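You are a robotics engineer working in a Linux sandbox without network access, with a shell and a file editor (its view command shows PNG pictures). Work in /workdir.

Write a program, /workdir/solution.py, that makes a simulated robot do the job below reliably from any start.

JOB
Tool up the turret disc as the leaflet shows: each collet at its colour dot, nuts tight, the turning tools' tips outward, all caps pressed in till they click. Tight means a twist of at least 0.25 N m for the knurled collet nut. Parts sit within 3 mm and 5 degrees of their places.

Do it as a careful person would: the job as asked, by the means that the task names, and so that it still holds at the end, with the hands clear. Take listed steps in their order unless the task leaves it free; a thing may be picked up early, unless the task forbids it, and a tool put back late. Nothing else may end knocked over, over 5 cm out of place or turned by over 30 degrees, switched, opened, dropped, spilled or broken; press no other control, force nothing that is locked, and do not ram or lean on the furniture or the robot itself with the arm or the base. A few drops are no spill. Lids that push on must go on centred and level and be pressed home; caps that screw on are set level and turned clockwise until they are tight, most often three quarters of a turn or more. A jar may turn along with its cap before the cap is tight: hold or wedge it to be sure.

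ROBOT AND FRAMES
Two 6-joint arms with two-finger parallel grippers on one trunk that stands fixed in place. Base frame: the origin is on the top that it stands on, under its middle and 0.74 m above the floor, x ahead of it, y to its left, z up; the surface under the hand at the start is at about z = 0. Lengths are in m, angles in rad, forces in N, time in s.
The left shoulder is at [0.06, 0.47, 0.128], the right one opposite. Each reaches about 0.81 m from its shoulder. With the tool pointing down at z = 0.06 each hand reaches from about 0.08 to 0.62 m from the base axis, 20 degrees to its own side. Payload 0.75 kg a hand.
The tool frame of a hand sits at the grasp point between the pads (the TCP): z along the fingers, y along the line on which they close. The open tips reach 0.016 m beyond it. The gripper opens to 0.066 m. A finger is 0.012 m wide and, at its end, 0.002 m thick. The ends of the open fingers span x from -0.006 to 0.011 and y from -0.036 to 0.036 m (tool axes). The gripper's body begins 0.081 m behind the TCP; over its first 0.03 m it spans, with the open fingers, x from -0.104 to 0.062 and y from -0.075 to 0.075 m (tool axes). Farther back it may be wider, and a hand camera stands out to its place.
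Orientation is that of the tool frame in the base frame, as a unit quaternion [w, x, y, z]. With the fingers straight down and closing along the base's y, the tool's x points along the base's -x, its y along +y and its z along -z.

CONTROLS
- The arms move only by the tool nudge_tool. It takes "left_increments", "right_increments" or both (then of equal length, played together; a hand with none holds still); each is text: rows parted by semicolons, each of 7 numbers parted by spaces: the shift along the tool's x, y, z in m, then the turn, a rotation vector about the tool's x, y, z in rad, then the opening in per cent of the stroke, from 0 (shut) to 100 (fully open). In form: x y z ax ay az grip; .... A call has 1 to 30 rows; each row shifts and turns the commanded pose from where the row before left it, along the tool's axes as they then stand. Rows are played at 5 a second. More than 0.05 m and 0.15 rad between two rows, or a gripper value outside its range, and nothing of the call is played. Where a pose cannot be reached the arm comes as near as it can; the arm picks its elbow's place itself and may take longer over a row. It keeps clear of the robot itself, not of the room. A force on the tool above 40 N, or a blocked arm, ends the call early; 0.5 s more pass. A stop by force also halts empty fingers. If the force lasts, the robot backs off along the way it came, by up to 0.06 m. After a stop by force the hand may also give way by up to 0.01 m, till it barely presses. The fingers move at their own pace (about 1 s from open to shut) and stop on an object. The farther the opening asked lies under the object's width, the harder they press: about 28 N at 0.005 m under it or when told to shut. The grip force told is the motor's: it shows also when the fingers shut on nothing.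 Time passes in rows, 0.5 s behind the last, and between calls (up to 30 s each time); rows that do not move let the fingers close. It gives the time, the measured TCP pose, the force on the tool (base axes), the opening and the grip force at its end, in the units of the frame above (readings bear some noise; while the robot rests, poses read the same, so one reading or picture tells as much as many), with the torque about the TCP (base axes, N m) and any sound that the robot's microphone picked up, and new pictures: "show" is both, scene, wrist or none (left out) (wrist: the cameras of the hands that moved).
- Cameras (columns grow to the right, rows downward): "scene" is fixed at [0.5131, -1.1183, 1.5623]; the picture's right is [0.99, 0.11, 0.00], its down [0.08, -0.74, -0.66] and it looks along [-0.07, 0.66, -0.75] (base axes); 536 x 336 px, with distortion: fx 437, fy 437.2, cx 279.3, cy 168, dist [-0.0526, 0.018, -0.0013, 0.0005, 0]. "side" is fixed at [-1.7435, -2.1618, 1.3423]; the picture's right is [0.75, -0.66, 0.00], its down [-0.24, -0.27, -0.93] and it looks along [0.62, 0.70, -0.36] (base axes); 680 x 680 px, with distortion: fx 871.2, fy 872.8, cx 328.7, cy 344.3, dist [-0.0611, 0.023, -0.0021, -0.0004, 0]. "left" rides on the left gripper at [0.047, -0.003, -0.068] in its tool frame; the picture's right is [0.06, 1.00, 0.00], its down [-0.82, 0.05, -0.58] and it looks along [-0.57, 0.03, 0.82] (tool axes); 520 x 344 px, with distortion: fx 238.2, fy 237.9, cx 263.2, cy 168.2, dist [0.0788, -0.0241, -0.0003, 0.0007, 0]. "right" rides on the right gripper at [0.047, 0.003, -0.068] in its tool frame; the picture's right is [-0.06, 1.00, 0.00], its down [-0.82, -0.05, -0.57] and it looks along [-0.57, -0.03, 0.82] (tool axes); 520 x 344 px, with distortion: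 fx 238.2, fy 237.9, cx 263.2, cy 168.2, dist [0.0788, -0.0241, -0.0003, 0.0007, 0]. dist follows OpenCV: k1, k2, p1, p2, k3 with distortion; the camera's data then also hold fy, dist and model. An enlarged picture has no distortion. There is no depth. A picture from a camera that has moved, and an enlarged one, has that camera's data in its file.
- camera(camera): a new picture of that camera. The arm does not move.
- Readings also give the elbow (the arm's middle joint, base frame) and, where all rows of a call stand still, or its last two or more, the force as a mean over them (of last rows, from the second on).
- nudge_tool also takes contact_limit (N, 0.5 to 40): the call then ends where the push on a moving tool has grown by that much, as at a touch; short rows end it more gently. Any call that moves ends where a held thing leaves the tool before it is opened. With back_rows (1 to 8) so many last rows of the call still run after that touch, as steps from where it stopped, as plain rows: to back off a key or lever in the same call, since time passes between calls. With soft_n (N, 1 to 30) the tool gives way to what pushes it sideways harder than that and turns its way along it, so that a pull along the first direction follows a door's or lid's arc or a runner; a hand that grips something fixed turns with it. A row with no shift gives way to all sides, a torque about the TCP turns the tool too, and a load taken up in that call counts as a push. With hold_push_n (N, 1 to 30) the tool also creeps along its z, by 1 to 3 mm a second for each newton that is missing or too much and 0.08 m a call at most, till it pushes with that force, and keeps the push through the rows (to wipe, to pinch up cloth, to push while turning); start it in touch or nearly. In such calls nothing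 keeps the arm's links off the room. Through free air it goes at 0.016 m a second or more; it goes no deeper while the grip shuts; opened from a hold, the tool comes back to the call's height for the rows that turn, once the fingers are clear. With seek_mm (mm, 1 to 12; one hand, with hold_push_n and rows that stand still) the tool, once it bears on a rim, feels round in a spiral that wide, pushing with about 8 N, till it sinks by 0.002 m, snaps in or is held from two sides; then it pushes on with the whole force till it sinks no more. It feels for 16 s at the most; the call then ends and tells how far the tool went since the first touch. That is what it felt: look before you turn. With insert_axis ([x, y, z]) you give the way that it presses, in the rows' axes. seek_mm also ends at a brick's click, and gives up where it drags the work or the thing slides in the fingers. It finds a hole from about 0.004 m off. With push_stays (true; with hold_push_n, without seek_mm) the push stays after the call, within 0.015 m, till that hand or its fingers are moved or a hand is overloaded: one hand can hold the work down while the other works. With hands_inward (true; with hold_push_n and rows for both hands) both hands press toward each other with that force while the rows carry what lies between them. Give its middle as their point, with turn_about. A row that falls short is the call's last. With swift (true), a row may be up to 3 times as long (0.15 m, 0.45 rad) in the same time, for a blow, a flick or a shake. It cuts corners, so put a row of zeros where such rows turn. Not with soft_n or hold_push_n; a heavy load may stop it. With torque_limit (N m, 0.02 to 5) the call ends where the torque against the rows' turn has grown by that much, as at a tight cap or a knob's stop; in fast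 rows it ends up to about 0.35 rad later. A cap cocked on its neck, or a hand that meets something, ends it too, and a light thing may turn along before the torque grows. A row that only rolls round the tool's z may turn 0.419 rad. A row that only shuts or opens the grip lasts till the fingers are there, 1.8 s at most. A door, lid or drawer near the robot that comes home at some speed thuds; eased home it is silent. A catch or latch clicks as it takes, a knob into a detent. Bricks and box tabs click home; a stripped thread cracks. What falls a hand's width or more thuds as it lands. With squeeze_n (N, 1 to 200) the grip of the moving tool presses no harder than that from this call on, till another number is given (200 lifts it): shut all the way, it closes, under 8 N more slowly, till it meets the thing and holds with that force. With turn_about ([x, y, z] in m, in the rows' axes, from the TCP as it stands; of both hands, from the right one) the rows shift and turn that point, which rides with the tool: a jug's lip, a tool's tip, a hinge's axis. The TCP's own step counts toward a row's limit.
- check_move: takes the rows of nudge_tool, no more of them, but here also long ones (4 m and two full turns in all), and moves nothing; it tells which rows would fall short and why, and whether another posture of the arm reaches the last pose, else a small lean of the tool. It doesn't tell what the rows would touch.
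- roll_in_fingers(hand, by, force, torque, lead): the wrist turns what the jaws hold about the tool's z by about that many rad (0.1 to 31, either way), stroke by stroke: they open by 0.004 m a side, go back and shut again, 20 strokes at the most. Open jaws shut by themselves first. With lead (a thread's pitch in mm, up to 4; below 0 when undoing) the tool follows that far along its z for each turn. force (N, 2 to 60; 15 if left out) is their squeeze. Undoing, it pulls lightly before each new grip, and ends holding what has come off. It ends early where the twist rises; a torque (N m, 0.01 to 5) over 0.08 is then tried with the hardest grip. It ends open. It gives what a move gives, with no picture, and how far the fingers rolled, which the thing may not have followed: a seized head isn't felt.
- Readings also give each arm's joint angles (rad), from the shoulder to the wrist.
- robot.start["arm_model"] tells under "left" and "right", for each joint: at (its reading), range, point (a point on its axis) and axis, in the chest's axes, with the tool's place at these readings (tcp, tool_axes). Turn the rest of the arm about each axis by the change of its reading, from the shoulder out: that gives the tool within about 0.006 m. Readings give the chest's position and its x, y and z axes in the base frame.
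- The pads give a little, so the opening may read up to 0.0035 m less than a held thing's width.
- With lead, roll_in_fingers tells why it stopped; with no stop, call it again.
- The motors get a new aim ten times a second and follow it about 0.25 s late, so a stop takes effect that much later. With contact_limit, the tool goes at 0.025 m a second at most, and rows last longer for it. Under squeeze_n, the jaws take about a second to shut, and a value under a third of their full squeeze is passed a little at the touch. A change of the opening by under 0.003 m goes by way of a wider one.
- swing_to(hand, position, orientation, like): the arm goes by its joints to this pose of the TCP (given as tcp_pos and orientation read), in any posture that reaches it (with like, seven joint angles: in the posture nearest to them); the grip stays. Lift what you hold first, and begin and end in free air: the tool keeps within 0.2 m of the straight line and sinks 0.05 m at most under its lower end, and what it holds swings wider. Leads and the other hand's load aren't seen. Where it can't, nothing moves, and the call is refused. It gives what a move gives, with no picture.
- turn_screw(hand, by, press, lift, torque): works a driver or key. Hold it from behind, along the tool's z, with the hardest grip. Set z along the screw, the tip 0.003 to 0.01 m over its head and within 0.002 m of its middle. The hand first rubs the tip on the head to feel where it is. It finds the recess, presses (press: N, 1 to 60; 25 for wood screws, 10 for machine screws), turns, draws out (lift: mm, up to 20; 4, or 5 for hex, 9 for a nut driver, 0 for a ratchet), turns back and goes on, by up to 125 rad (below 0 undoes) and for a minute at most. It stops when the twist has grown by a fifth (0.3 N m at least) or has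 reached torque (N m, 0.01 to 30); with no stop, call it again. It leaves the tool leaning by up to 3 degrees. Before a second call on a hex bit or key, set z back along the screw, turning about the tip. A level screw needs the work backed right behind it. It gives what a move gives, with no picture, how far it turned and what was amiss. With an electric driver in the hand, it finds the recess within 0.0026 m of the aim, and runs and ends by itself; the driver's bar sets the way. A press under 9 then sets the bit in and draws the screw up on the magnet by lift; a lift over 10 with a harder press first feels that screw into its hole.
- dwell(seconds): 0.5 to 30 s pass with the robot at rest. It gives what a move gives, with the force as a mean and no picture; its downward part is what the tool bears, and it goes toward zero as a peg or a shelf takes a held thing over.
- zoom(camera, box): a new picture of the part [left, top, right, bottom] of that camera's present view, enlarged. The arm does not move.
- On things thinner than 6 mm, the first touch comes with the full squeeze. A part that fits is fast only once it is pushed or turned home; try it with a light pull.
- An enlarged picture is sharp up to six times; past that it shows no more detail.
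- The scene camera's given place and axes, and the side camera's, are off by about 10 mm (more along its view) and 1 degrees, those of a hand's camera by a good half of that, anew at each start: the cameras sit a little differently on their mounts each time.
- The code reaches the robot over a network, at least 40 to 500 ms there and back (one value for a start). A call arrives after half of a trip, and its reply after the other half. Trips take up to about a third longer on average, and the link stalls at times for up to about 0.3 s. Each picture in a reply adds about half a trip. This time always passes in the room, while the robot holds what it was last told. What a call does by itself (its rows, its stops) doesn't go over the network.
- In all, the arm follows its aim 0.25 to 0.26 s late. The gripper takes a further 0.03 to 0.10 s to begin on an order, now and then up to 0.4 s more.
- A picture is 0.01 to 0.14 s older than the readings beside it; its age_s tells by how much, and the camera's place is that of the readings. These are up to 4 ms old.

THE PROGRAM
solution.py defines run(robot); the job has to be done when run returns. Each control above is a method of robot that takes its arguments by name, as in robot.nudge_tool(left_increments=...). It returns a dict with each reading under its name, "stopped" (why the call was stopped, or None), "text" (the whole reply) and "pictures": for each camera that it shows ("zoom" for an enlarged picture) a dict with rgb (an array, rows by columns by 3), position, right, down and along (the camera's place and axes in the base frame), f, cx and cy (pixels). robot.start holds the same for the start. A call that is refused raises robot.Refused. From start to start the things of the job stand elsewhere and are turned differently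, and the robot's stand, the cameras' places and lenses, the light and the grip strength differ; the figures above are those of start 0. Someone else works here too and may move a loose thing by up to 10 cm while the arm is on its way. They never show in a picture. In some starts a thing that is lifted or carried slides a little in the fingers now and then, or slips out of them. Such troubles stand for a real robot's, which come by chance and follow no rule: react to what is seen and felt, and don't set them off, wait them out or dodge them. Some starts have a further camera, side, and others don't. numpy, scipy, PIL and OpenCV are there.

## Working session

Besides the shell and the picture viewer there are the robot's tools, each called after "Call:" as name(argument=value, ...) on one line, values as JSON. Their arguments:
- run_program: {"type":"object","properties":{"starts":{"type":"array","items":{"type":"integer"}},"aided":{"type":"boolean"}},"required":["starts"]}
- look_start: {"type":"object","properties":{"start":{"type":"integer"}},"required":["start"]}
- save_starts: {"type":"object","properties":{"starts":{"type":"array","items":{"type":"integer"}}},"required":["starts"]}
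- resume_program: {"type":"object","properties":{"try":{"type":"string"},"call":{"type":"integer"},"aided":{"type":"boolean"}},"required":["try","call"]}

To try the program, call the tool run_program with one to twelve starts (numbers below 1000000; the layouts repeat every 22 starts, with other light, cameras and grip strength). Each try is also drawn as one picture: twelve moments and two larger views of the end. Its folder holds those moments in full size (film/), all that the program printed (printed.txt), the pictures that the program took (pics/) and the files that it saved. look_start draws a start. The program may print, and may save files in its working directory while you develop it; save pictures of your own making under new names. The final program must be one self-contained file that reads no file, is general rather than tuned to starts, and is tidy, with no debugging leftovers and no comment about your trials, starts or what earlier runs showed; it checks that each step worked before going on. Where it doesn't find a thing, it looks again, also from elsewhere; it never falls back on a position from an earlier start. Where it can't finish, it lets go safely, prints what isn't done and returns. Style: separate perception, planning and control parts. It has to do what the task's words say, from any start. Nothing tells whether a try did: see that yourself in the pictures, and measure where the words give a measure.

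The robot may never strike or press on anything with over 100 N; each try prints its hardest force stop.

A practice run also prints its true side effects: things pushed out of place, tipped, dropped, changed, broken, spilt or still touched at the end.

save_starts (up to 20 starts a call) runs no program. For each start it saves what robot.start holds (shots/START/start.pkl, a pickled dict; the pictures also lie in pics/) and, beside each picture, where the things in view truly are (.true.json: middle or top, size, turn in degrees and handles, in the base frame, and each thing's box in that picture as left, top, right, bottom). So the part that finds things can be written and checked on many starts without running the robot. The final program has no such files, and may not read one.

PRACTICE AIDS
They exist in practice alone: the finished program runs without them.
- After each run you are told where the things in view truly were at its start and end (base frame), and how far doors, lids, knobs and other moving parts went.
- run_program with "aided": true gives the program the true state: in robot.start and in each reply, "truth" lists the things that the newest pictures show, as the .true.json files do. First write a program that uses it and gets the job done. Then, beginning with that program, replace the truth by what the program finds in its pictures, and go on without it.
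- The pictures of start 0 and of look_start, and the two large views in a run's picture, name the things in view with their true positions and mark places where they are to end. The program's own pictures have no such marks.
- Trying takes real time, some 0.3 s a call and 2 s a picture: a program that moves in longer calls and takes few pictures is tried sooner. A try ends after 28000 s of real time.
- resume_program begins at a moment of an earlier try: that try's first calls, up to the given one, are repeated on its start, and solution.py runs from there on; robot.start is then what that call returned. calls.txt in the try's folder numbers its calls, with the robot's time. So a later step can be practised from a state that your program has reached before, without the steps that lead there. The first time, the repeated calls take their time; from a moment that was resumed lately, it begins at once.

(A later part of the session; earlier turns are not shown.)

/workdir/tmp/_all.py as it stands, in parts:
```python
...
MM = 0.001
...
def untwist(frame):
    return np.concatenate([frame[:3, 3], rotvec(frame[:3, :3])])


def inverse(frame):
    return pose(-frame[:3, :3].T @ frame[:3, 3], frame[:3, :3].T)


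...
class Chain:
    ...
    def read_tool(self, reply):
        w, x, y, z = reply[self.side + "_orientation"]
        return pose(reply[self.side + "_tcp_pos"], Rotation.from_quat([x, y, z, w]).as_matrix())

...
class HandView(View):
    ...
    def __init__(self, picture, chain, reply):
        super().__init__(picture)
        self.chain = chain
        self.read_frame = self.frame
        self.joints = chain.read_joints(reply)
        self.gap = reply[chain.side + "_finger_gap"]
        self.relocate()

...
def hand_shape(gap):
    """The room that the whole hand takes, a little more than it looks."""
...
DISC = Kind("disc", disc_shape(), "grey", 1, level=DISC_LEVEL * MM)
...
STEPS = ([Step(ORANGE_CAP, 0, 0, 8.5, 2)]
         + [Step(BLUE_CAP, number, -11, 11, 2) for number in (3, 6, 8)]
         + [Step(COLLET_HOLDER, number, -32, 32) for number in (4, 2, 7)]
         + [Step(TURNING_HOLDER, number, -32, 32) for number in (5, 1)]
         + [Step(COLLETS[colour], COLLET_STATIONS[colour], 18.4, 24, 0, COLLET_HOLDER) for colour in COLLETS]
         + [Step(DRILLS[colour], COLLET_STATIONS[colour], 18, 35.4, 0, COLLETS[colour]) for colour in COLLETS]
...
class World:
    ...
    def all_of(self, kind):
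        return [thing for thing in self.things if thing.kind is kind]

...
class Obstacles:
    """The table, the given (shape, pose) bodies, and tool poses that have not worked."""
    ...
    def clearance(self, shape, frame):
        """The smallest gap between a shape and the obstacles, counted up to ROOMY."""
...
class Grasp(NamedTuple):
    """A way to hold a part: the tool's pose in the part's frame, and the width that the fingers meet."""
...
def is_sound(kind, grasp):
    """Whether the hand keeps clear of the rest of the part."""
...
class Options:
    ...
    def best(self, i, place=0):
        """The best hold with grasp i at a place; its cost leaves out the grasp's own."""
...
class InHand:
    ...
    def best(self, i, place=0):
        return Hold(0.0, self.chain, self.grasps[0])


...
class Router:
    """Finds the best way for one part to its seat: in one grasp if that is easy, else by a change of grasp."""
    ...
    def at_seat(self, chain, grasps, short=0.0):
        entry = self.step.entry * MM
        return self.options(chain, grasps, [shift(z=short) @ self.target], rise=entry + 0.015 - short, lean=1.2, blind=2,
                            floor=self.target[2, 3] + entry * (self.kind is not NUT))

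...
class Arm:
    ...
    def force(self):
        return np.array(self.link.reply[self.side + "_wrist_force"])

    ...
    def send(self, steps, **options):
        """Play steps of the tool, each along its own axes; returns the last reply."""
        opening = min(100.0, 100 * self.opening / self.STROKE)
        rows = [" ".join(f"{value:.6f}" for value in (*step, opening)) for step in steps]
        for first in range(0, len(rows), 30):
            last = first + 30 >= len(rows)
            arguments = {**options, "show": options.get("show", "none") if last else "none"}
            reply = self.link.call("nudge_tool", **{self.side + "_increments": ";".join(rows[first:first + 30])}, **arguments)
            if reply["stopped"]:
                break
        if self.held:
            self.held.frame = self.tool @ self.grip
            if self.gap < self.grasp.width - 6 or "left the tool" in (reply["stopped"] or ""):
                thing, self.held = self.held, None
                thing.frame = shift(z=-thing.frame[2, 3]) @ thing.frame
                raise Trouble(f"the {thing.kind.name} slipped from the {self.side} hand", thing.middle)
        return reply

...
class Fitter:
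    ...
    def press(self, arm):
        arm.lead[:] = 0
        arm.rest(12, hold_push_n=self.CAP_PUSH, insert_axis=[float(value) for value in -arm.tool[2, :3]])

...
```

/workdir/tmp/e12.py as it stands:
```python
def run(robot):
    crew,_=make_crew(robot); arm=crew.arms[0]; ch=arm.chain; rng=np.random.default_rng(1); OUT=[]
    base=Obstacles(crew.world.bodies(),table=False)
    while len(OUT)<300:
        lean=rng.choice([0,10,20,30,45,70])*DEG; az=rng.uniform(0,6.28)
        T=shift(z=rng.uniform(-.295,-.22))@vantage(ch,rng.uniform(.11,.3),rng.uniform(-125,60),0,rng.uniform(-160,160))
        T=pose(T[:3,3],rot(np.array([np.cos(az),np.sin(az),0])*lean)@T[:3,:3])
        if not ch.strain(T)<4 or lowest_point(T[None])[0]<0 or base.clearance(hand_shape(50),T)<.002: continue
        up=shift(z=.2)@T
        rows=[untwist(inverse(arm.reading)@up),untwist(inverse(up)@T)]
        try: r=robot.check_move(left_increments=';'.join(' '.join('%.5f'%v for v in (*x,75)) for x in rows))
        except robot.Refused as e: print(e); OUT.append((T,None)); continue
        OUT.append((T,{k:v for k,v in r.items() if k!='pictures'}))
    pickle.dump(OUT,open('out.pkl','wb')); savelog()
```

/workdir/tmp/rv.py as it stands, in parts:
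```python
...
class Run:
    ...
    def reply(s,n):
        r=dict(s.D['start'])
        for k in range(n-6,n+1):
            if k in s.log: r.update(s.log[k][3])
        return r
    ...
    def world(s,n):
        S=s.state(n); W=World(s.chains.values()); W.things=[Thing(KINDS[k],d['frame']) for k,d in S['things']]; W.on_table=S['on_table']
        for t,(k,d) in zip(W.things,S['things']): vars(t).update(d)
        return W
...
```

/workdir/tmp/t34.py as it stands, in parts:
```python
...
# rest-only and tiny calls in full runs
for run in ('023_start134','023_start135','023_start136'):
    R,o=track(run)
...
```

View /workdir/runs/016_start117/film.png

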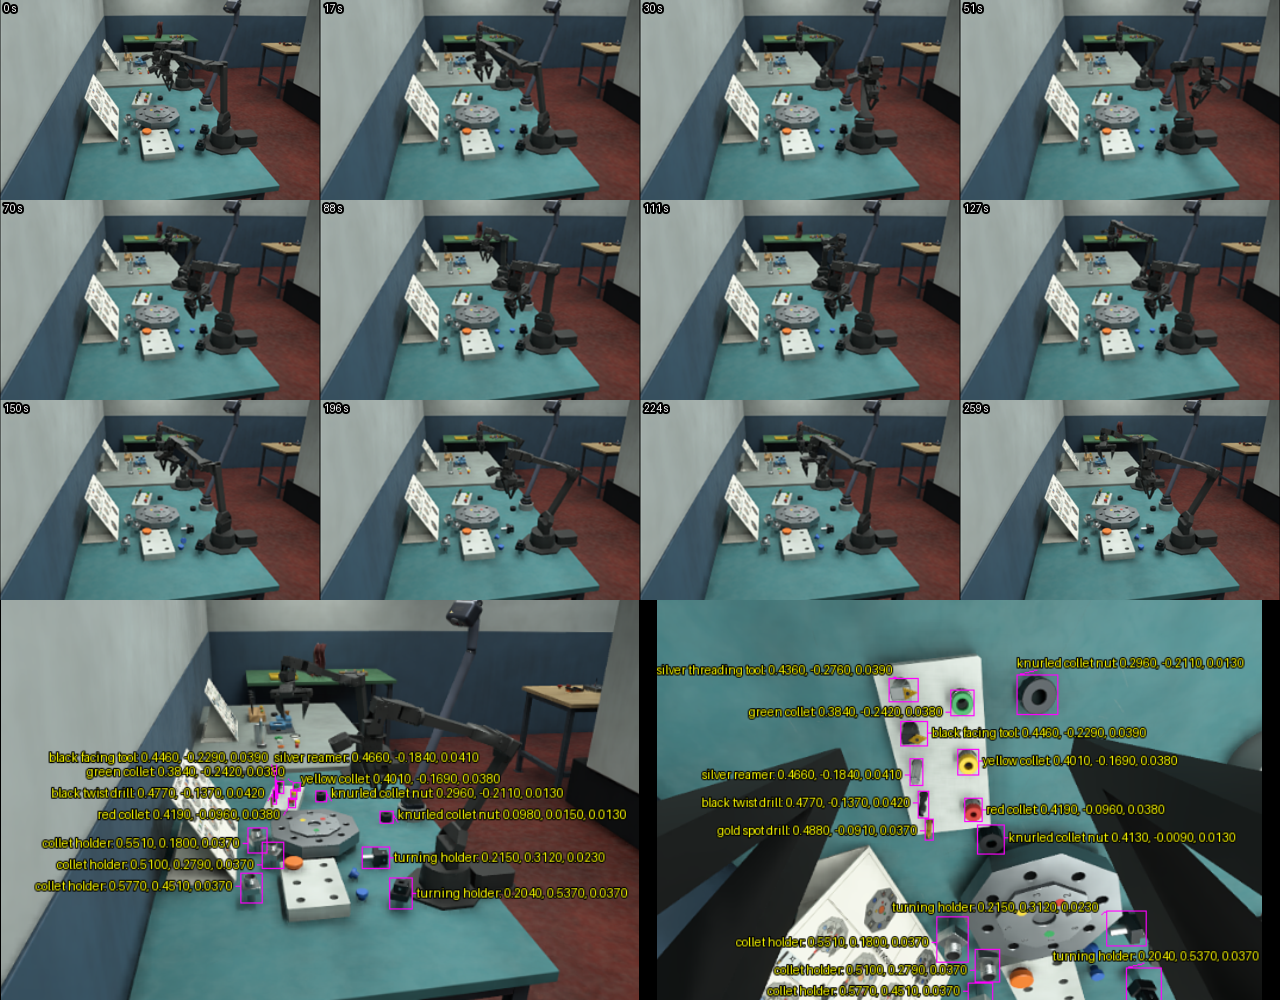

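```bash
cd /workdir; cat > tmp/t41.py <<'P'
exec(open('/workdir/tmp/rv.py').read())
for name in ('023_start134','023_start136'):
    R=Run(name); print([(n,s['tag']) for n,s in R.D['states'].items()][-16:])
    n=max(k for k,s in R.D['states'].items() if s['tag']=='trouble'); S=R.D['states'][n]; W=R.world(n)
    step=STEPS[sum(t.fitted for t in W.things)]; print(step)
    for ch,a in zip(R.chains.values(),S['arms']):
        if a['held'] is None: continue
        th=W.things[a['held']]; g=Grasp(*a['grasp']); print(th.kind.name,untwist(a['grip']@g.frame)*[1e3,1e3,1e3,57,57,57])
        G=g._replace(frame=inverse(a['grip']))
        print('sound',is_sound(th.kind,g),is_sound(th.kind,G),[Obstacles([(th.shape,np.eye(4))],table=False).clearance(hand_shape(round(g.width)+3),x.frame) for x in (g,G)])
        r=Router(W,list(R.chains.values()),step,th,W.all_of(DISC)[0].frame@step.place)
        for x in (g,G):
            o=r.at_seat(ch,[x],3*MM); print(o.rough,o.best(0).cost)
P
python tmp/t41.py; grep -v "^  " runs/023_start134/printed.txt | tail -30
```

```text
[(153, 'ins'), (186, 'blue cap 6'), (199, 'ins'), (216, 'blue cap 8'), (228, 'set'), (254, 'ins'), (274, 'collet holder 4'), (290, 'ins'), (317, 'collet holder 2'), (332, 'ins'), (358, 'collet holder 7'), (372, 'ins'), (394, 'turning holder 5'), (404, 'ins'), (450, 'turning holder 1'), (464, 'trouble')]
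the turning holder at station 1
turning holder [-0.502  0.    -0.799  0.    -0.064  0.   ]
sound True False [np.float64(0.0014540328674018457), np.float64(0.000694962247507161)]
[[[   inf 17.393 16.946    inf]]] 16.945995127480245
[[[   inf 17.359 16.91     inf]]] inf
[(143, 'blue cap 3'), (150, 'trouble'), (187, 'ins'), (216, 'blue cap 6'), (231, 'ins'), (248, 'blue cap 8'), (263, 'ins'), (323, 'collet holder 4'), (341, 'ins'), (393, 'collet holder 2'), (407, 'ins'), (429, 'collet holder 7'), (443, 'ins'), (471, 'turning holder 5'), (485, 'trouble'), (489, 'trouble')]
the turning holder at station 5
turning holder [ 0.052  0.    -0.83   0.    -0.056  0.   ]
sound True False [np.float64(0.0014444444444444426), np.float64(0.0006127336972445302)]
[[[0.077 0.38  0.369 0.076]]] 0.07587010060775574
[[[0.074 0.375 0.365 0.074]]] inf
[394]  done 0.63/239 h-0.6 [0.1 0.1] tilt 0.4
[394] pick turning holder [107.7 250.   38.2] up 1.0 l p0 h37 w46 c0.0 o62
[396]  pre 0.68 [-0.9  1.  -0.9]
[401]  grabbed gap 45.9 [ 1.  -0.1  1.4  0.1 -0.1  0.1]
[404] insert the turning holder at station 5 l p0 h36 w46 c0.0 o62
[406]  held 0.52/159 [-1.  -0.   1.2] [ 0.1 -0.6 -0.1]
[408]  seat disc 0.79/59 [-0.1 -0.6  0.2]
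[421]  lower False -0.9,0.6,34 0.3,0.3,30 1.1,-1.9,37 0.2,-1.1,32 -0.8,0.4,33 1.5,-1.5,33(2) 1.1,0.3,28 1.5,-0.3,23 1.0,0.3,17 1.0,-0.2,15(3) 0.7,0.0,12(2) 0.8,0.1,9(3)
[426]  held 0.49/159 [-0.8  0.1 -0.3] [ 0.2 -1.3 -0. ]
[431]  seat disc 0.81/62 [ 0.1 -0.7  0.4]
[445]  lower True 0.4,0.9,36(3) -1.0,-0.4,35 -1.0,-0.4,35 -1.1,-0.3,35 -0.9,1.1,36 2.8,-1.7,33(2) 1.3,0.5,27 1.0,0.7,22 1.2,0.6,15 1.1,0.5,12 0.9,0.5,8(4) 0.4,0.4,3 0.8,0.4,0(2)
[450]  done 0.51/193 h1.2 [ 0.4 -0.3] tilt 0.2
[450] pick turning holder [243.6 435.1  21.7] up 0.0 l p-70 h56 w32 c0.1 o48
[452]  pre 0.59 [-1.6  1.2 -0.2]
[460]  grabbed gap 31.8 [0.5 0.4 0.8 0.1 0.1 0.1]
the turning holder at station 1: there is no way on for the turning holder
the turning holder at station 1: there is no way on for the turning holder
the turning holder at station 1: there is no way on for the turning holder
the turning holder at station 1: there is no way on for the turning holder
the turning holder at station 1: there is no way on for the turning holder
the turning holder at station 1: there is no way on for the turning holder
the turning holder at station 1: there is no way on for the turning holder
the turning holder at station 1: there is no way on for the turning holder
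the turning holder at station 1: there is no way on for the turning holder
the turning holder at station 1: there is no way on for the turning holder
the turning holder at station 1: there is no way on for the turning holder
the turning holder at station 1: there is no way on for the turning holder
the turning holder at station 1: there is no way on for the turning holder
Traceback (most recent call last):
<run_path>.Abort
```

```bash
cd /workdir; cat > tmp/t42.py <<'P'
exec(open('/workdir/tmp/rv.py').read())
for name in ('023_start134','023_start135','023_start136'):
    R=Run(name)
    for n,c in R.log.items():
        if 'hold_push_n' in c[2]:
            side='left' if 'left_increments' in c[2] else 'right'; print(name,n)
            for k in range(n-1,n+4):
                c=R.log[k]; r=R.reply(k); rows=c[2].get(side+'_increments','')
                s=np.sum([np.array(x.split(),float)[:3] for x in rows.split(';')],axis=0)*1000 if rows else None
                print('   ',k,c[1][:5],s,np.array(r[side+'_tcp_pos'])*1000,np.array(r[side+'_wrist_force']),r[side+'_finger_gap'],c[3].get('heard'),c[3].get('stopped'))
P
python tmp/t42.py | head -70
```

```text
023_start134 134
    133 nudge [0.161 0.275 4.572] [368.2 142.   87.8] [ 1.4 -3.6 11.2] 0.0507 None None
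    134 nudge [0. 0. 0.] [367.7 142.2  86.2] [-7.   7.8 26.2] 0.0507 snap None
    135 nudge [0. 0. 0.] [375.  144.   86.4] [-1.6  4.8 21.6] 0.0655 None None
    136 nudge [ -3.223   0.254 -20.876] [367.9 143.   88.1] [-5.   5.9 -2.4] 0.0659 None None
    137 nudge [ -1.436   6.251 -14.518] [372.1 144.7  91.4] [ 1.4 -1.5 -3.7] 0.0659 None None
023_start134 181
    180 nudge [0.329 0.659 2.054] [365.6  41.7  80.4] [-0.4 -1.   7.8] 0.0303 None None
    181 nudge [0. 0. 0.] [365.2  41.1  77.7] [-1.9  0.7 26.1] 0.0303 snap None
    182 nudge [0. 0. 0.] [372.7  40.   78.8] [ 0.8  1.1 18.1] 0.047 None None
    183 nudge [ -2.464   1.114 -20.41 ] [369.4  43.1  77.9] [-5.6  7.9  2. ] 0.0481 None None
    184 nudge [ -3.021   3.393 -15.581] [369.2  42.9  78.1] [-0.1  0.8 -2.8] 0.0485 None None
023_start134 210
    209 nudge [-0.534 -1.084  1.633] [442.7 220.6  79.1] [-4.6  4.1  7.8] 0.0307 None None
    210 nudge [0. 0. 0.] [443.  220.7  76.9] [-9.2  7.6 28.9] 0.0307 snap None
    211 nudge [0. 0. 0.] [444.7 219.3  77.2] [-0.1  0.   5.4] 0.0355 None stopped in row 1 (left hand): the force on the tool passed its limit at 40 N (the readings are from after the stop); the commanded pose is now the measured one
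    212 nudge [  0.161  -3.233 -20.771] [443.3 221.5  85.7] [ 0.6 -0.9 -4.8] 0.0477 None None
    213 nudge [  1.39   -2.087 -10.749] [442.9 218.7  98.3] [ 3.3 -1.8 -4.1] 0.0477 None None
023_start134 268
    267 nudge [-0.86  -0.034 -0.074] [299.9 212.7  78.9] [ 1.3 -1.2  9.8] 0.0303 None None
    268 nudge [0. 0. 0.] [300.  212.7  77.1] [-5.6  7.5 28. ] 0.0303 snap None
    269 nudge [0. 0. 0.] [298.4 208.1  77. ] [-6.3  4.7 22.2] 0.0481 None None
    270 nudge [ -1.782  -1.593 -19.566] [302.  209.   81.8] [-4.4  3.2 -2. ] 0.0485 None None
    271 nudge [  1.899  -3.378 -12.314] [302.1 207.8  89.3] [ 1.4 -0.8 -4.5] 0.0485 None None
023_start135 230
    229 nudge [ 1.13  -1.09   1.979] [368.9  48.5  86.7] [ 2.1 -4.  10.7] 0.0506 None None
    230 nudge [0. 0. 0.] [368.6  48.7  85.4] [-2.6  3.4 27.6] 0.0506 snap None
    231 nudge [0. 0. 0.] [368.9  49.   85.6] [ 1.1 -1.5  0.5] 0.0657 None None
    232 nudge [ -1.558   0.973 -19.87 ] [368.5  49.4  84.8] [-7.2  8.4  2.4] 0.0655 None None
    233 nudge [ -0.58    0.052 -15.403] [369.   50.6  85.2] [ 1.5 -2.9 -3.4] 0.0657 None None
023_start135 494
    493 nudge [ 5.642 -0.072 -6.509] [372.9 -38.1  81.5] [-2.6  2.3  2.7] 0.0306 None None
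    494 nudge [0. 0. 0.] [373.9 -41.4  76.9] [-8.2 17.3 28.7] 0.0304 None None
    495 nudge [0. 0. 0.] [376.4 -39.7  77.2] [ 0.   0.6 -0.6] 0.0484 snap None
    496 nudge [  0.737   0.794 -19.1  ] [369.7 -34.8  77.1] [  9.1 -12.5  12.3] 0.048 None None
    497 nudge [  4.34   -6.706 -13.028] [365.9 -29.2  77.7] [-3.1 -3.1  4.2] 0.0488 None None
023_start135 529
    528 nudge [-0.492  1.503 -5.404] [440.3 120.3  80.7] [ 6.4 -6.2  6.4] 0.0303 None None
    529 nudge [0. 0. 0.] [440.  120.7  77.8] [-8.6  8.5 27.2] 0.0303 snap None
    530 nudge [0. 0. 0.] [439.8 120.9  77.8] [ 2.4 -3.4  1.6] 0.0484 None None
    531 nudge [ -0.575   1.947 -20.244] [440.7 119.1  77.2] [-9.   9.  -0.1] 0.0484 None None
    532 nudge [  0.282  -1.868 -15.346] [439.1 121.2  80.1] [-1.9  1.3 -4.1] 0.0484 None None
023_start135 566
    565 nudge [1.497 0.641 7.682] [299.7 119.4  80.6] [-0.4  0.5  4.4] 0.0306 None None
    566 nudge [0. 0. 0.] [300.1 118.7  76.8] [-4.8  7.6 25.9] 0.0306 snap None
    567 nudge [0. 0. 0.] [299.  117.7  77.4] [-1.3  0.9 -0.5] 0.0475 None None
    568 nudge [ -2.376  -1.143 -20.802] [297.4 120.3  77.1] [-3.6  4.8 -2.5] 0.0475 None None
    569 nudge [ -2.709  -1.079 -15.171] [299.2 118.2  84.6] [ 0.6  0.  -4.7] 0.0475 None None
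023_start136 138
    137 nudge [-0.136  0.624  5.194] [317.7  94.2  89. ] [-1.   1.   9.1] 0.0505 None None
    138 nudge [0. 0. 0.] [317.3  94.5  87.7] [-5.3  9.  27.3] 0.0505 snap None
    139 nudge [0. 0. 0.] [317.9  93.3  86. ] [ 3.  -4.5  3.7] 0.0536 None stopped in row 1 (left hand): the force on the tool passed its limit at 40 N (the readings are from after the stop); the commanded pose is now the measured one
    140 nudge [ -2.707   0.05  -20.682] [318.2  93.4  94.9] [ 0.6 -1.2 -5.2] 0.0655 None None
    141 nudge [  0.744  -1.072 -10.568] [317.8  95.  107.1] [ 0.4 -1.  -3.9] 0.0655 None None
023_start136 211
    210 nudge [-0.417  0.184  5.116] [316.5  -4.6  81.2] [-3.7  6.3  5. ] 0.0302 None None
    211 nudge [0. 0. 0.] [316.3  -5.   79.7] [-6.1 10.5 26.6] 0.0302 snap None
    212 nudge [0. 0. 0.] [324.4  -3.3  79.3] [-2.5  7.1 24.9] 0.0481 None None
    213 nudge [ -2.592   0.131 -21.044] [323.1  -2.9  79.1] [-5.  10.6 -0.3] 0.0481 None None
    214 nudge [ -0.981   0.587 -15.137] [316.7  -4.3  80.9] [-1.3  2.8 -5.3] 0.0481 None None
023_start136 243
    242 nudge [0.727 0.051 2.085] [391.4 171.1  78.6] [ 1.6 -0.9 13.6] 0.0304 snap None
    243 nudge [0. 0. 0.] [391.3 171.2  78.3] [-5.   5.5 27.5] 0.0304 None None
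    244 nudge [0. 0. 0.] [391.7 170.2  77.6] [ 0.1 -0.9  0.7] 0.0339 None stopped in row 1 (left hand): the force on the tool passed its limit at 40 N (the readings are from after the stop); the commanded pose is now the measured one
    245 nudge [ -0.034  -2.8   -20.796] [392.2 170.   86.8] [ 1.3 -1.7 -6.3] 0.0478 None None
    246 nudge [  0.882   0.328 -10.45 ] [390.8 171.2  98.3] [ 0.1 -0.1 -5.6] 0.0478 None None
023_start136 317
    316 nudge [-0.249  0.211  5.973] [246.6 166.4  80.9] [ 0.7 -0.4 10.3] 0.0304 None None
    317 nudge [0. 0. 0.] [246.3 166.5  79.3] [-2.5  7.9 28.1] 0.0302 snap None
    318 nudge [0. 0. 0.] [251.4 171.   77.2] [ 0.6  9.5 24.8] 0.0473 None None
```

```bash
cd /workdir; cat src/h_search.py src/e_fitting.py src/i_survey.py; cat tmp/ed.py; sed -n 1,30p src/a_geometry.py
```

```text
LOOKALIKES = {"steel": ("grey", "white", "steel"), "white": ("grey", "white"), "yellow": ("yellow", "gold"),
              "gold": ("yellow", "gold")}
REFLECTIONS = {"steel": ("table", "black"), "black": ("grey",)}


def find_disc_in(view):
    """The disc's pose from its three colour dots and its edges, or None."""
    level = (DISC_LEVEL + HUB_HEIGHT) * MM
    spots = []
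    for colour in COLLET_STATIONS:
        _, _, stats, centres = cv2.connectedComponentsWithStats(view.colours[colour].astype(np.uint8))
        centres = centres[(stats[:, 4] > 12) & (stats[:, 4] < 2500)]
        spots.append(view.on_level(centres, level)[:, :2] @ (1, 1j) if len(centres) else [])
    pattern = np.array([dot(colour)[:2, 3] @ (1, 1j) for colour in COLLET_STATIONS])
    offsets, eye, fits = pattern - pattern.mean(), view.frame[:3, 3], []
    for triple in map(np.array, itertools.product(*spots)):
        factor = np.vdot(offsets, triple - triple.mean()) / np.vdot(offsets, offsets)
        if abs(abs(factor) - 1) < 0.25 and np.abs(factor * offsets - triple + triple.mean()).max() < 8 * MM:
            centre = triple.mean() - factor * pattern.mean()
            place = eye + ((centre.real, centre.imag, level) - eye) / abs(factor) - UP * HUB_HEIGHT * MM
            fits.append(fit_pose(DISC.shape, pose(place, rot(UP * np.angle(factor))), [view],
                                 np.array([12, 8, 6, 4, 2]) * MM, [0.02] * 3 + [0.05] * 3))
    return max((fit for fit in fits if fit.support > 0.42), key=lambda fit: fit.support, default=None)


class Search:
    """Finds things in a set of placed views, by their colours first and then by their edges."""

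    PLAIN = 0.46
    LIKELY = 0.38

    def __init__(self, world, views, *apart_from):
        self.world, self.views, self.apart_from = world, views, apart_from

    def unexplained(self, view, colour, bodies):
        """Pixels of the colour that no known thing accounts for; NaN where one would look the same."""
        expected = cv2.dilate(view.paint(bodies), np.ones((3, 3)))
        alike = np.isin(expected, [COLOURS.index(name) for name in LOOKALIKES.get(colour, (colour,))])
        if colour == "steel":
            alike |= (expected == COLOURS.index("black")) & ~view.colours["white"]
        glint = 0.5 * (colour == "black") * (view.colours["grey"] & ~view.colours["white"] & (expected == 0))
        return np.where(alike, np.nan, np.maximum(view.colours[colour], glint))

    def seeds(self, kind, most, near=None, within=None):
        """Places on the table and on the fixtures where something of the kind's colour stands out."""
        world = self.world
        ground = world.ground(world.grid)
        points = world.grid + (ground + min(kind.shape.radius * 0.6, 0.035))[..., None] * UP
        bodies = world.bodies()
        heat = world.mosaic(self.views, [self.unexplained(view, kind.colour, bodies) for view in self.views], points)
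        heat *= world.on_table & (ground < 0.075)
        if near is not None:
            heat *= np.linalg.norm(points[..., :2] - near[:2], axis=-1) < within
        size = min(kind.shape.radius, 0.12) / world.CELL
        heat = cv2.GaussianBlur(heat, (0, 0), 0.3 * size)
        spots = []
        while len(spots) < most and heat.max() > 0.08:
            row, column = np.unravel_index(heat.argmax(), heat.shape)
            spots.append(world.grid[row, column] + UP * ground[row, column])
            cv2.circle(heat, (int(column), int(row)), int(max(0.8 * size, 4)), 0, -1)
        return spots

    def best_views(self, spot, radius, count, bodies):
        """The views that show a place best."""
        ring = spot + np.vstack([np.pad(regular(8, radius * 0.7), ((0, 0), (0, 1))), (0, 0, 0)])
        merits = []
        for view in self.views:
            spots = apply(inverse(view.frame), ring)
            clear = view.shows(view.project(spots)) & (spots[:, 2] > 0.03)
            for shape, frame in bodies:
                if clear.any() and shape.radius > 0.1:
                    back = inverse(frame)
                    clear &= ~shape.hides(apply(back, ring), apply(back, view.frame[:3, 3]))
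            merits.append(clear.mean() ** 3 * view.focal[0] / np.linalg.norm(spots[-1]))
        return [self.views[i] for i in np.argsort(merits)[::-1][:count] if merits[i] > 0.15 * max(merits)]

    @staticmethod
    def slide(shape, frame, views, reach):
        """The level shift that lays the shape's outline best on the views' edges, and its score."""
        steps = np.linspace(-reach, reach, 17)
        moves = np.stack(np.meshgrid(steps, steps, [0.0]), axis=-1).reshape(-1, 3)
        middle = apply(frame, shape.middle)
        scores, total = np.zeros(len(moves)), 10.0
        for view in views:
            _, pixels, normals, weights = outline_in(view, shape, inverse(view.frame) @ frame)
            every = len(pixels) // 60 + 1
            offsets = view.pixels(middle + moves) - view.pixels(middle)
            u, v = np.rint(pixels[::every, None] + offsets).astype(int).T
            bins = np.rint(np.arctan2(normals[::every, 1], normals[::every, 0]) * 8 / math.pi).astype(int) % 8
            scores += view.edge_maps[bins, v.clip(0, view.height - 1), u.clip(0, view.width - 1)] @ weights[::every]
            total += weights[::every].sum()
        return scores.max() / total, shift(*moves[scores.argmax()]) @ frame

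    def colour_agreement(self, shape, frame, view, strays, bodies):
        """How well the shape's silhouette covers its colours, and no more of them is left beside it."""
        def range_of(body, place):
            return np.linalg.norm(apply(place, body.middle) - view.frame[:3, 3])

        distance = range_of(shape, frame)
        rack = self.world.rack_round(frame)
        painted = view.paint([(shape, frame)], rack.frame[2, 3] if rack else -np.inf)
        clear = ~view.blocked & (view.paint([b for b in bodies if b[0].radius < 0.1 and range_of(*b) < distance]) == 0)
        inside = (painted > 0) & clear
        if inside.sum() < 10:
            return 0.0, 0.0
        right = 0.0
        for number in np.unique(painted[inside]):
            name, area = COLOURS[number], inside & (painted == number)
            glints = np.any([view.colours[other][area] for other in REFLECTIONS.get(name, (name,))], axis=0)
            right += np.maximum(view.colours[name][area], 0.6 * glints) @ np.where(np.isnan(strays[area]), 0.5, 1)
        width = 2 * int(0.012 * view.focal[0] / distance) + 1
        beside = (cv2.dilate(painted, np.ones((width, width))) > 0) & (painted == 0) & clear
        return right / (inside.sum() + (strays[beside] == 1).sum()), math.sqrt(inside.sum())

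    def judge(self, kind, guesses, views, reaches, spread):
        """Fit each guess to the views; returns the best (score, pose)."""
        bodies = self.world.bodies(*self.apart_from)
        strays = [self.unexplained(view, kind.colour, bodies) for view in views]
        results = [(0.0, guesses[0])]
        for frame in guesses:
            fit = fit_pose(kind.shape, frame, views, np.array(reaches) * MM, spread, others=bodies)
            if self.world.has_room(kind.shape, fit.frame, *self.apart_from):
                shares, sizes = np.transpose([self.colour_agreement(kind.shape, fit.frame, view, stray, bodies)
                                              for view, stray in zip(views, strays)])
                support = fit.support * fit.seen / (fit.seen + 10)
                results.append((math.sqrt(support * (shares @ sizes) / max(sizes.sum(), 1)), fit.frame))
        return max(results, key=lambda result: result[0])

    def identify(self, kind, spot):
        """The best resting pose for a thing of the kind near a spot on the ground: (score, pose)."""
        shape = kind.shape
        views = self.best_views(spot + UP * min(0.6 * shape.radius, 0.04), shape.radius, 4, self.world.bodies())
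        if not views:
            return 0.0, shift(*spot)
        large = shape.radius > 0.1
        guesses = []
        for rest in kind.free_rests:
            slid = [self.slide(shape, shift(*spot) @ turn(UP, angle) @ rest, views[:3], max(0.018, 0.3 * shape.radius))
                    for angle in kind.headings(rest, (6 if large else 15) * DEG)]
            guesses += sorted(slid, key=lambda guess: -guess[0])[:3]
        guesses = [frame for _, frame in sorted(guesses, key=lambda guess: -guess[0])[:6]]
        if large:
            return self.judge(kind, guesses, views, (20, 12, 8, 5, 3), [20 * MM, 20 * MM, 0.3 * MM, 0.05 * DEG, 0.05 * DEG, 10 * DEG])
        return self.judge(kind, guesses, views, (5, 3, 2, 1.5), [5 * MM, 5 * MM, 1.5 * MM, 3 * DEG, 3 * DEG, 10 * DEG])

    def identify_upright(self, kind, hole):
        """The best pose for a thing of the kind that stands in a hole: (score, pose)."""
        views = self.best_views(apply(hole, (0, 0, 0.04)), 0.015, 3, self.world.bodies())
        if not views:
            return 0.0, hole
        guesses = [self.slide(kind.shape, hole @ turn(UP, angle), views, 5 * MM) for angle in kind.headings(hole, 45 * DEG)]
        guesses = [frame for _, frame in sorted(guesses, key=lambda guess: -guess[0])[:3]]
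        return self.judge(kind, guesses, views, (3, 2, 1.2), [3 * MM, 3 * MM, MM, 2 * DEG, 2 * DEG, 10 * DEG])

    def find_racked(self, kinds, rack):
        """Share the listed things out among the rack's holes, and add those that are borne out to the world."""
        layouts = []
        for frame in RACK.twins(rack.frame):
            layouts.append([])
            for row, holes in RACK_ROWS:
                row = [kind for kind in row if kind in kinds]
                sightings = [[self.identify_upright(kind, frame @ hole) for hole in holes] for kind in row]
                gains = np.array([[max(score - self.LIKELY, 0) for score, _ in line] for line in sightings])
                gains = gains.reshape(len(row), len(holes))
                layouts[-1] += [(gains[i, k], row[i], sightings[i][k][1]) for i, k in zip(*linear_sum_assignment(-gains))]
        for gain, kind, frame in max(layouts, key=lambda layout: sum(entry[0] for entry in layout)):
            if gain > 0:
                self.world.add(kind, frame)

    def find(self, kinds, near=None, within=None):
        """Add to the world those of the listed things that are plainly seen.

        Returns them, and the (score, kind, pose) of doubtful sightings of the others.
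        """
        wanted, found, tried = list(kinds), [], []
        for _ in range(4):
            for kind in dict.fromkeys(wanted):
                for spot in self.seeds(kind, wanted.count(kind) + 3, near, within):
                    if not any(k is kind and np.linalg.norm(spot - s) < 0.012 for k, s, _, _ in tried):
                        tried.append((kind, spot, *self.identify(kind, spot)))
            before = len(found)
            for kind, _, score, frame in sorted(tried, key=lambda entry: -entry[2]):
                if score > self.PLAIN and kind in wanted and self.world.has_room(kind.shape, frame):
                    found.append(self.world.add(kind, frame))
                    wanted.remove(kind)
            if not wanted or len(found) == before:
                break
            tried = [entry for entry in tried
                     if all(np.linalg.norm(entry[1] - thing.middle) > 0.1 for thing in found[before:])]
        doubtful = [(score, kind, frame) for kind, _, score, frame in tried if kind in wanted and score > 0.25]
        return found, sorted(doubtful, key=lambda entry: -entry[0])
class Fit:
    """A pose found from pictures: how well the edges bear it out, and how well it is pinned down."""

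    def __init__(self, frame, support, seen, information):
        self.frame = frame
        self.support = support           # share of the visible edges that were found
        self.seen = seen                 # how many edge points were in view
        self.information = information   # on a twist in the body's own frame


def fit_pose(shape, frame, views, reaches, spread, axes=np.eye(3), others=(), prior=None):
    """Refine a pose so that the shape's edges lie on those of the pictures.

    reaches gives each round's search distance in metres. spread is how far the pose may
    be from the prior, as three shifts of its middle and three turns along the given axes.
    """
    prior = frame if prior is None else prior
    to_hinge = adjoint(inverse(pose(shape.middle, prior[:3, :3].T @ axes)))
    stiffness = to_hinge.T @ np.diag(1 / np.square(spread)) @ to_hinge
    sights = [(view, inverse(view.frame)) for view in views]
    for reach in reaches:
        matches, seen = [], 0.0
        for view, into in sights:
            local = into @ frame
            pixels = max(2.0, reach * view.focal[0] / max(apply(local, shape.middle)[2], 0.03))
            *match, weights = match_edges(view, shape, local, pixels, [(s, into @ f) for s, f in others])
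            matches.append((view, into, pixels, *match))
            seen += weights.sum()
        for _ in range(2):
            information, pull, found = np.zeros((6, 6)), np.zeros(6), 0.0
            for view, into, pixels, points, normals, targets, weights in matches:
                local = into @ frame
                spots = apply(local, points)
                misses = ((view.project(spots) - targets) * normals).sum(1)
                slopes = np.column_stack([normals, -(normals * spots[:, :2]).sum(1) / spots[:, 2]])
                slopes = (slopes * view.focal[0] / spots[:, 2:]) @ local[:3, :3]
                slopes = np.hstack([slopes, np.cross(points, slopes)])
                trust = weights / (1 + (misses / (0.45 * pixels)) ** 2) ** 2
                noise = max(1.5, 0.6 * pixels) ** 2
                information += slopes.T @ (slopes * trust[:, None]) / noise
                pull += slopes.T @ (trust * misses) / noise
                found += trust.sum()
            pull += stiffness @ untwist(inverse(prior) @ frame)
            frame = frame @ twist(-np.linalg.solve(information + stiffness, pull))
    return Fit(frame, found / max(seen, 1e-6), seen, information)
class Survey:
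    """Makes sense of the first pictures: calibrates the arms and finds the fixtures."""

    def __init__(self, world, chains):
        self.world, self.chains = world, chains
        self.calibration = Calibration(chains)
        self.disc = None
        self.used = set()

    def learn_camera(self, views):
        """Take a hand camera's colour cast from the table and its seat on the mount from the fingers."""
        chain = views[0].chain
        teal = np.vstack([view.table_colour() for view in views])
        chain.camera_gains = TABLE_COLOUR / np.median(teal, axis=0).astype(np.float32)
        steady = copy.copy(views[0])
        steady.__dict__ = {name: value for name, value in vars(steady).items() if name not in vars(View)}
        steady.rgb = np.median([view.rgb for view in views], axis=0).astype(np.uint8)
        steady.blocked = np.zeros_like(steady.blocked)
        fingers, tool = finger_shape(round(steady.gap / MM, 1)), steady.frame @ inverse(chain.true_mount())
        fits = [fit_pose(fingers, tool @ shift(x, y, z), [steady], np.array([6, 4, 3, 2, 1, 0.6, 0.6]) * MM,
                         [6 * MM] * 3 + [0.5 * DEG] * 3, prior=tool)
                for x, y, z in np.vstack([np.zeros(3), np.eye(3), -np.eye(3)]) * (6 * MM, 6 * MM, 10 * MM)]
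        fit = max(fits, key=lambda fit: fit.support)
        if fit.support > 0.5:
            self.calibration.add(steady, None, fit)
        chain.calibrated = True

    def update(self, views):
        self.calibration.solve()
        for view in views:
            view.relocate()

    def find_disc(self, views):
        """Add the views that show the disc's three dots; returns whether both arms have seen it."""
        self.update(views)
        for view in views:
            fit = None if view in self.used else find_disc_in(view)
            if fit:
                self.disc = self.disc or self.world.add(DISC, fit.frame)
                self.calibration.add(view, self.disc, fit)
                self.used.add(view)
        self.update(views)
        return {view.chain for view in self.used} == set(self.chains)

    def refine(self, views):
        """Add the views that show only a part of the disc."""
        for view in views:
            if view not in self.used:
                fit = fit_pose(DISC.shape, self.disc.frame, [view], np.array([10, 7, 5, 3, 2]) * MM, [0.01] * 3 + [0.03] * 3)
                if fit.support > 0.45 and fit.seen > 120:
                    self.calibration.add(view, self.disc, fit)
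                    self.used.add(view)
        self.update(views)
def sub(path,*pairs):
    path='/workdir/src/'+path if '/' not in path else path
    s=open(path).read()
    for a,b in pairs:
        assert s.count(a)==1,(path,a,s.count(a))
        s=s.replace(a,b)
    open(path,'w').write(s)
import copy
import itertools
import math
from collections import Counter
from functools import cached_property, lru_cache
from typing import NamedTuple

import cv2
import numpy as np
from scipy.optimize import linear_sum_assignment
from scipy.spatial import ConvexHull
from scipy.spatial.transform import Rotation

MM = 0.001
DEG = math.pi / 180
X_AXIS, Y_AXIS, UP = np.eye(3)
POINTING_DOWN = np.diag([-1.0, 1, -1, 1])


# =============================================================================
# Geometry
# =============================================================================

def unit(v):
    v = np.asarray(v, float)
    return v / np.maximum(np.linalg.norm(v, axis=-1, keepdims=True), 1e-12)


def rot(vector):
    """Rotation matrix of a rotation vector."""
```

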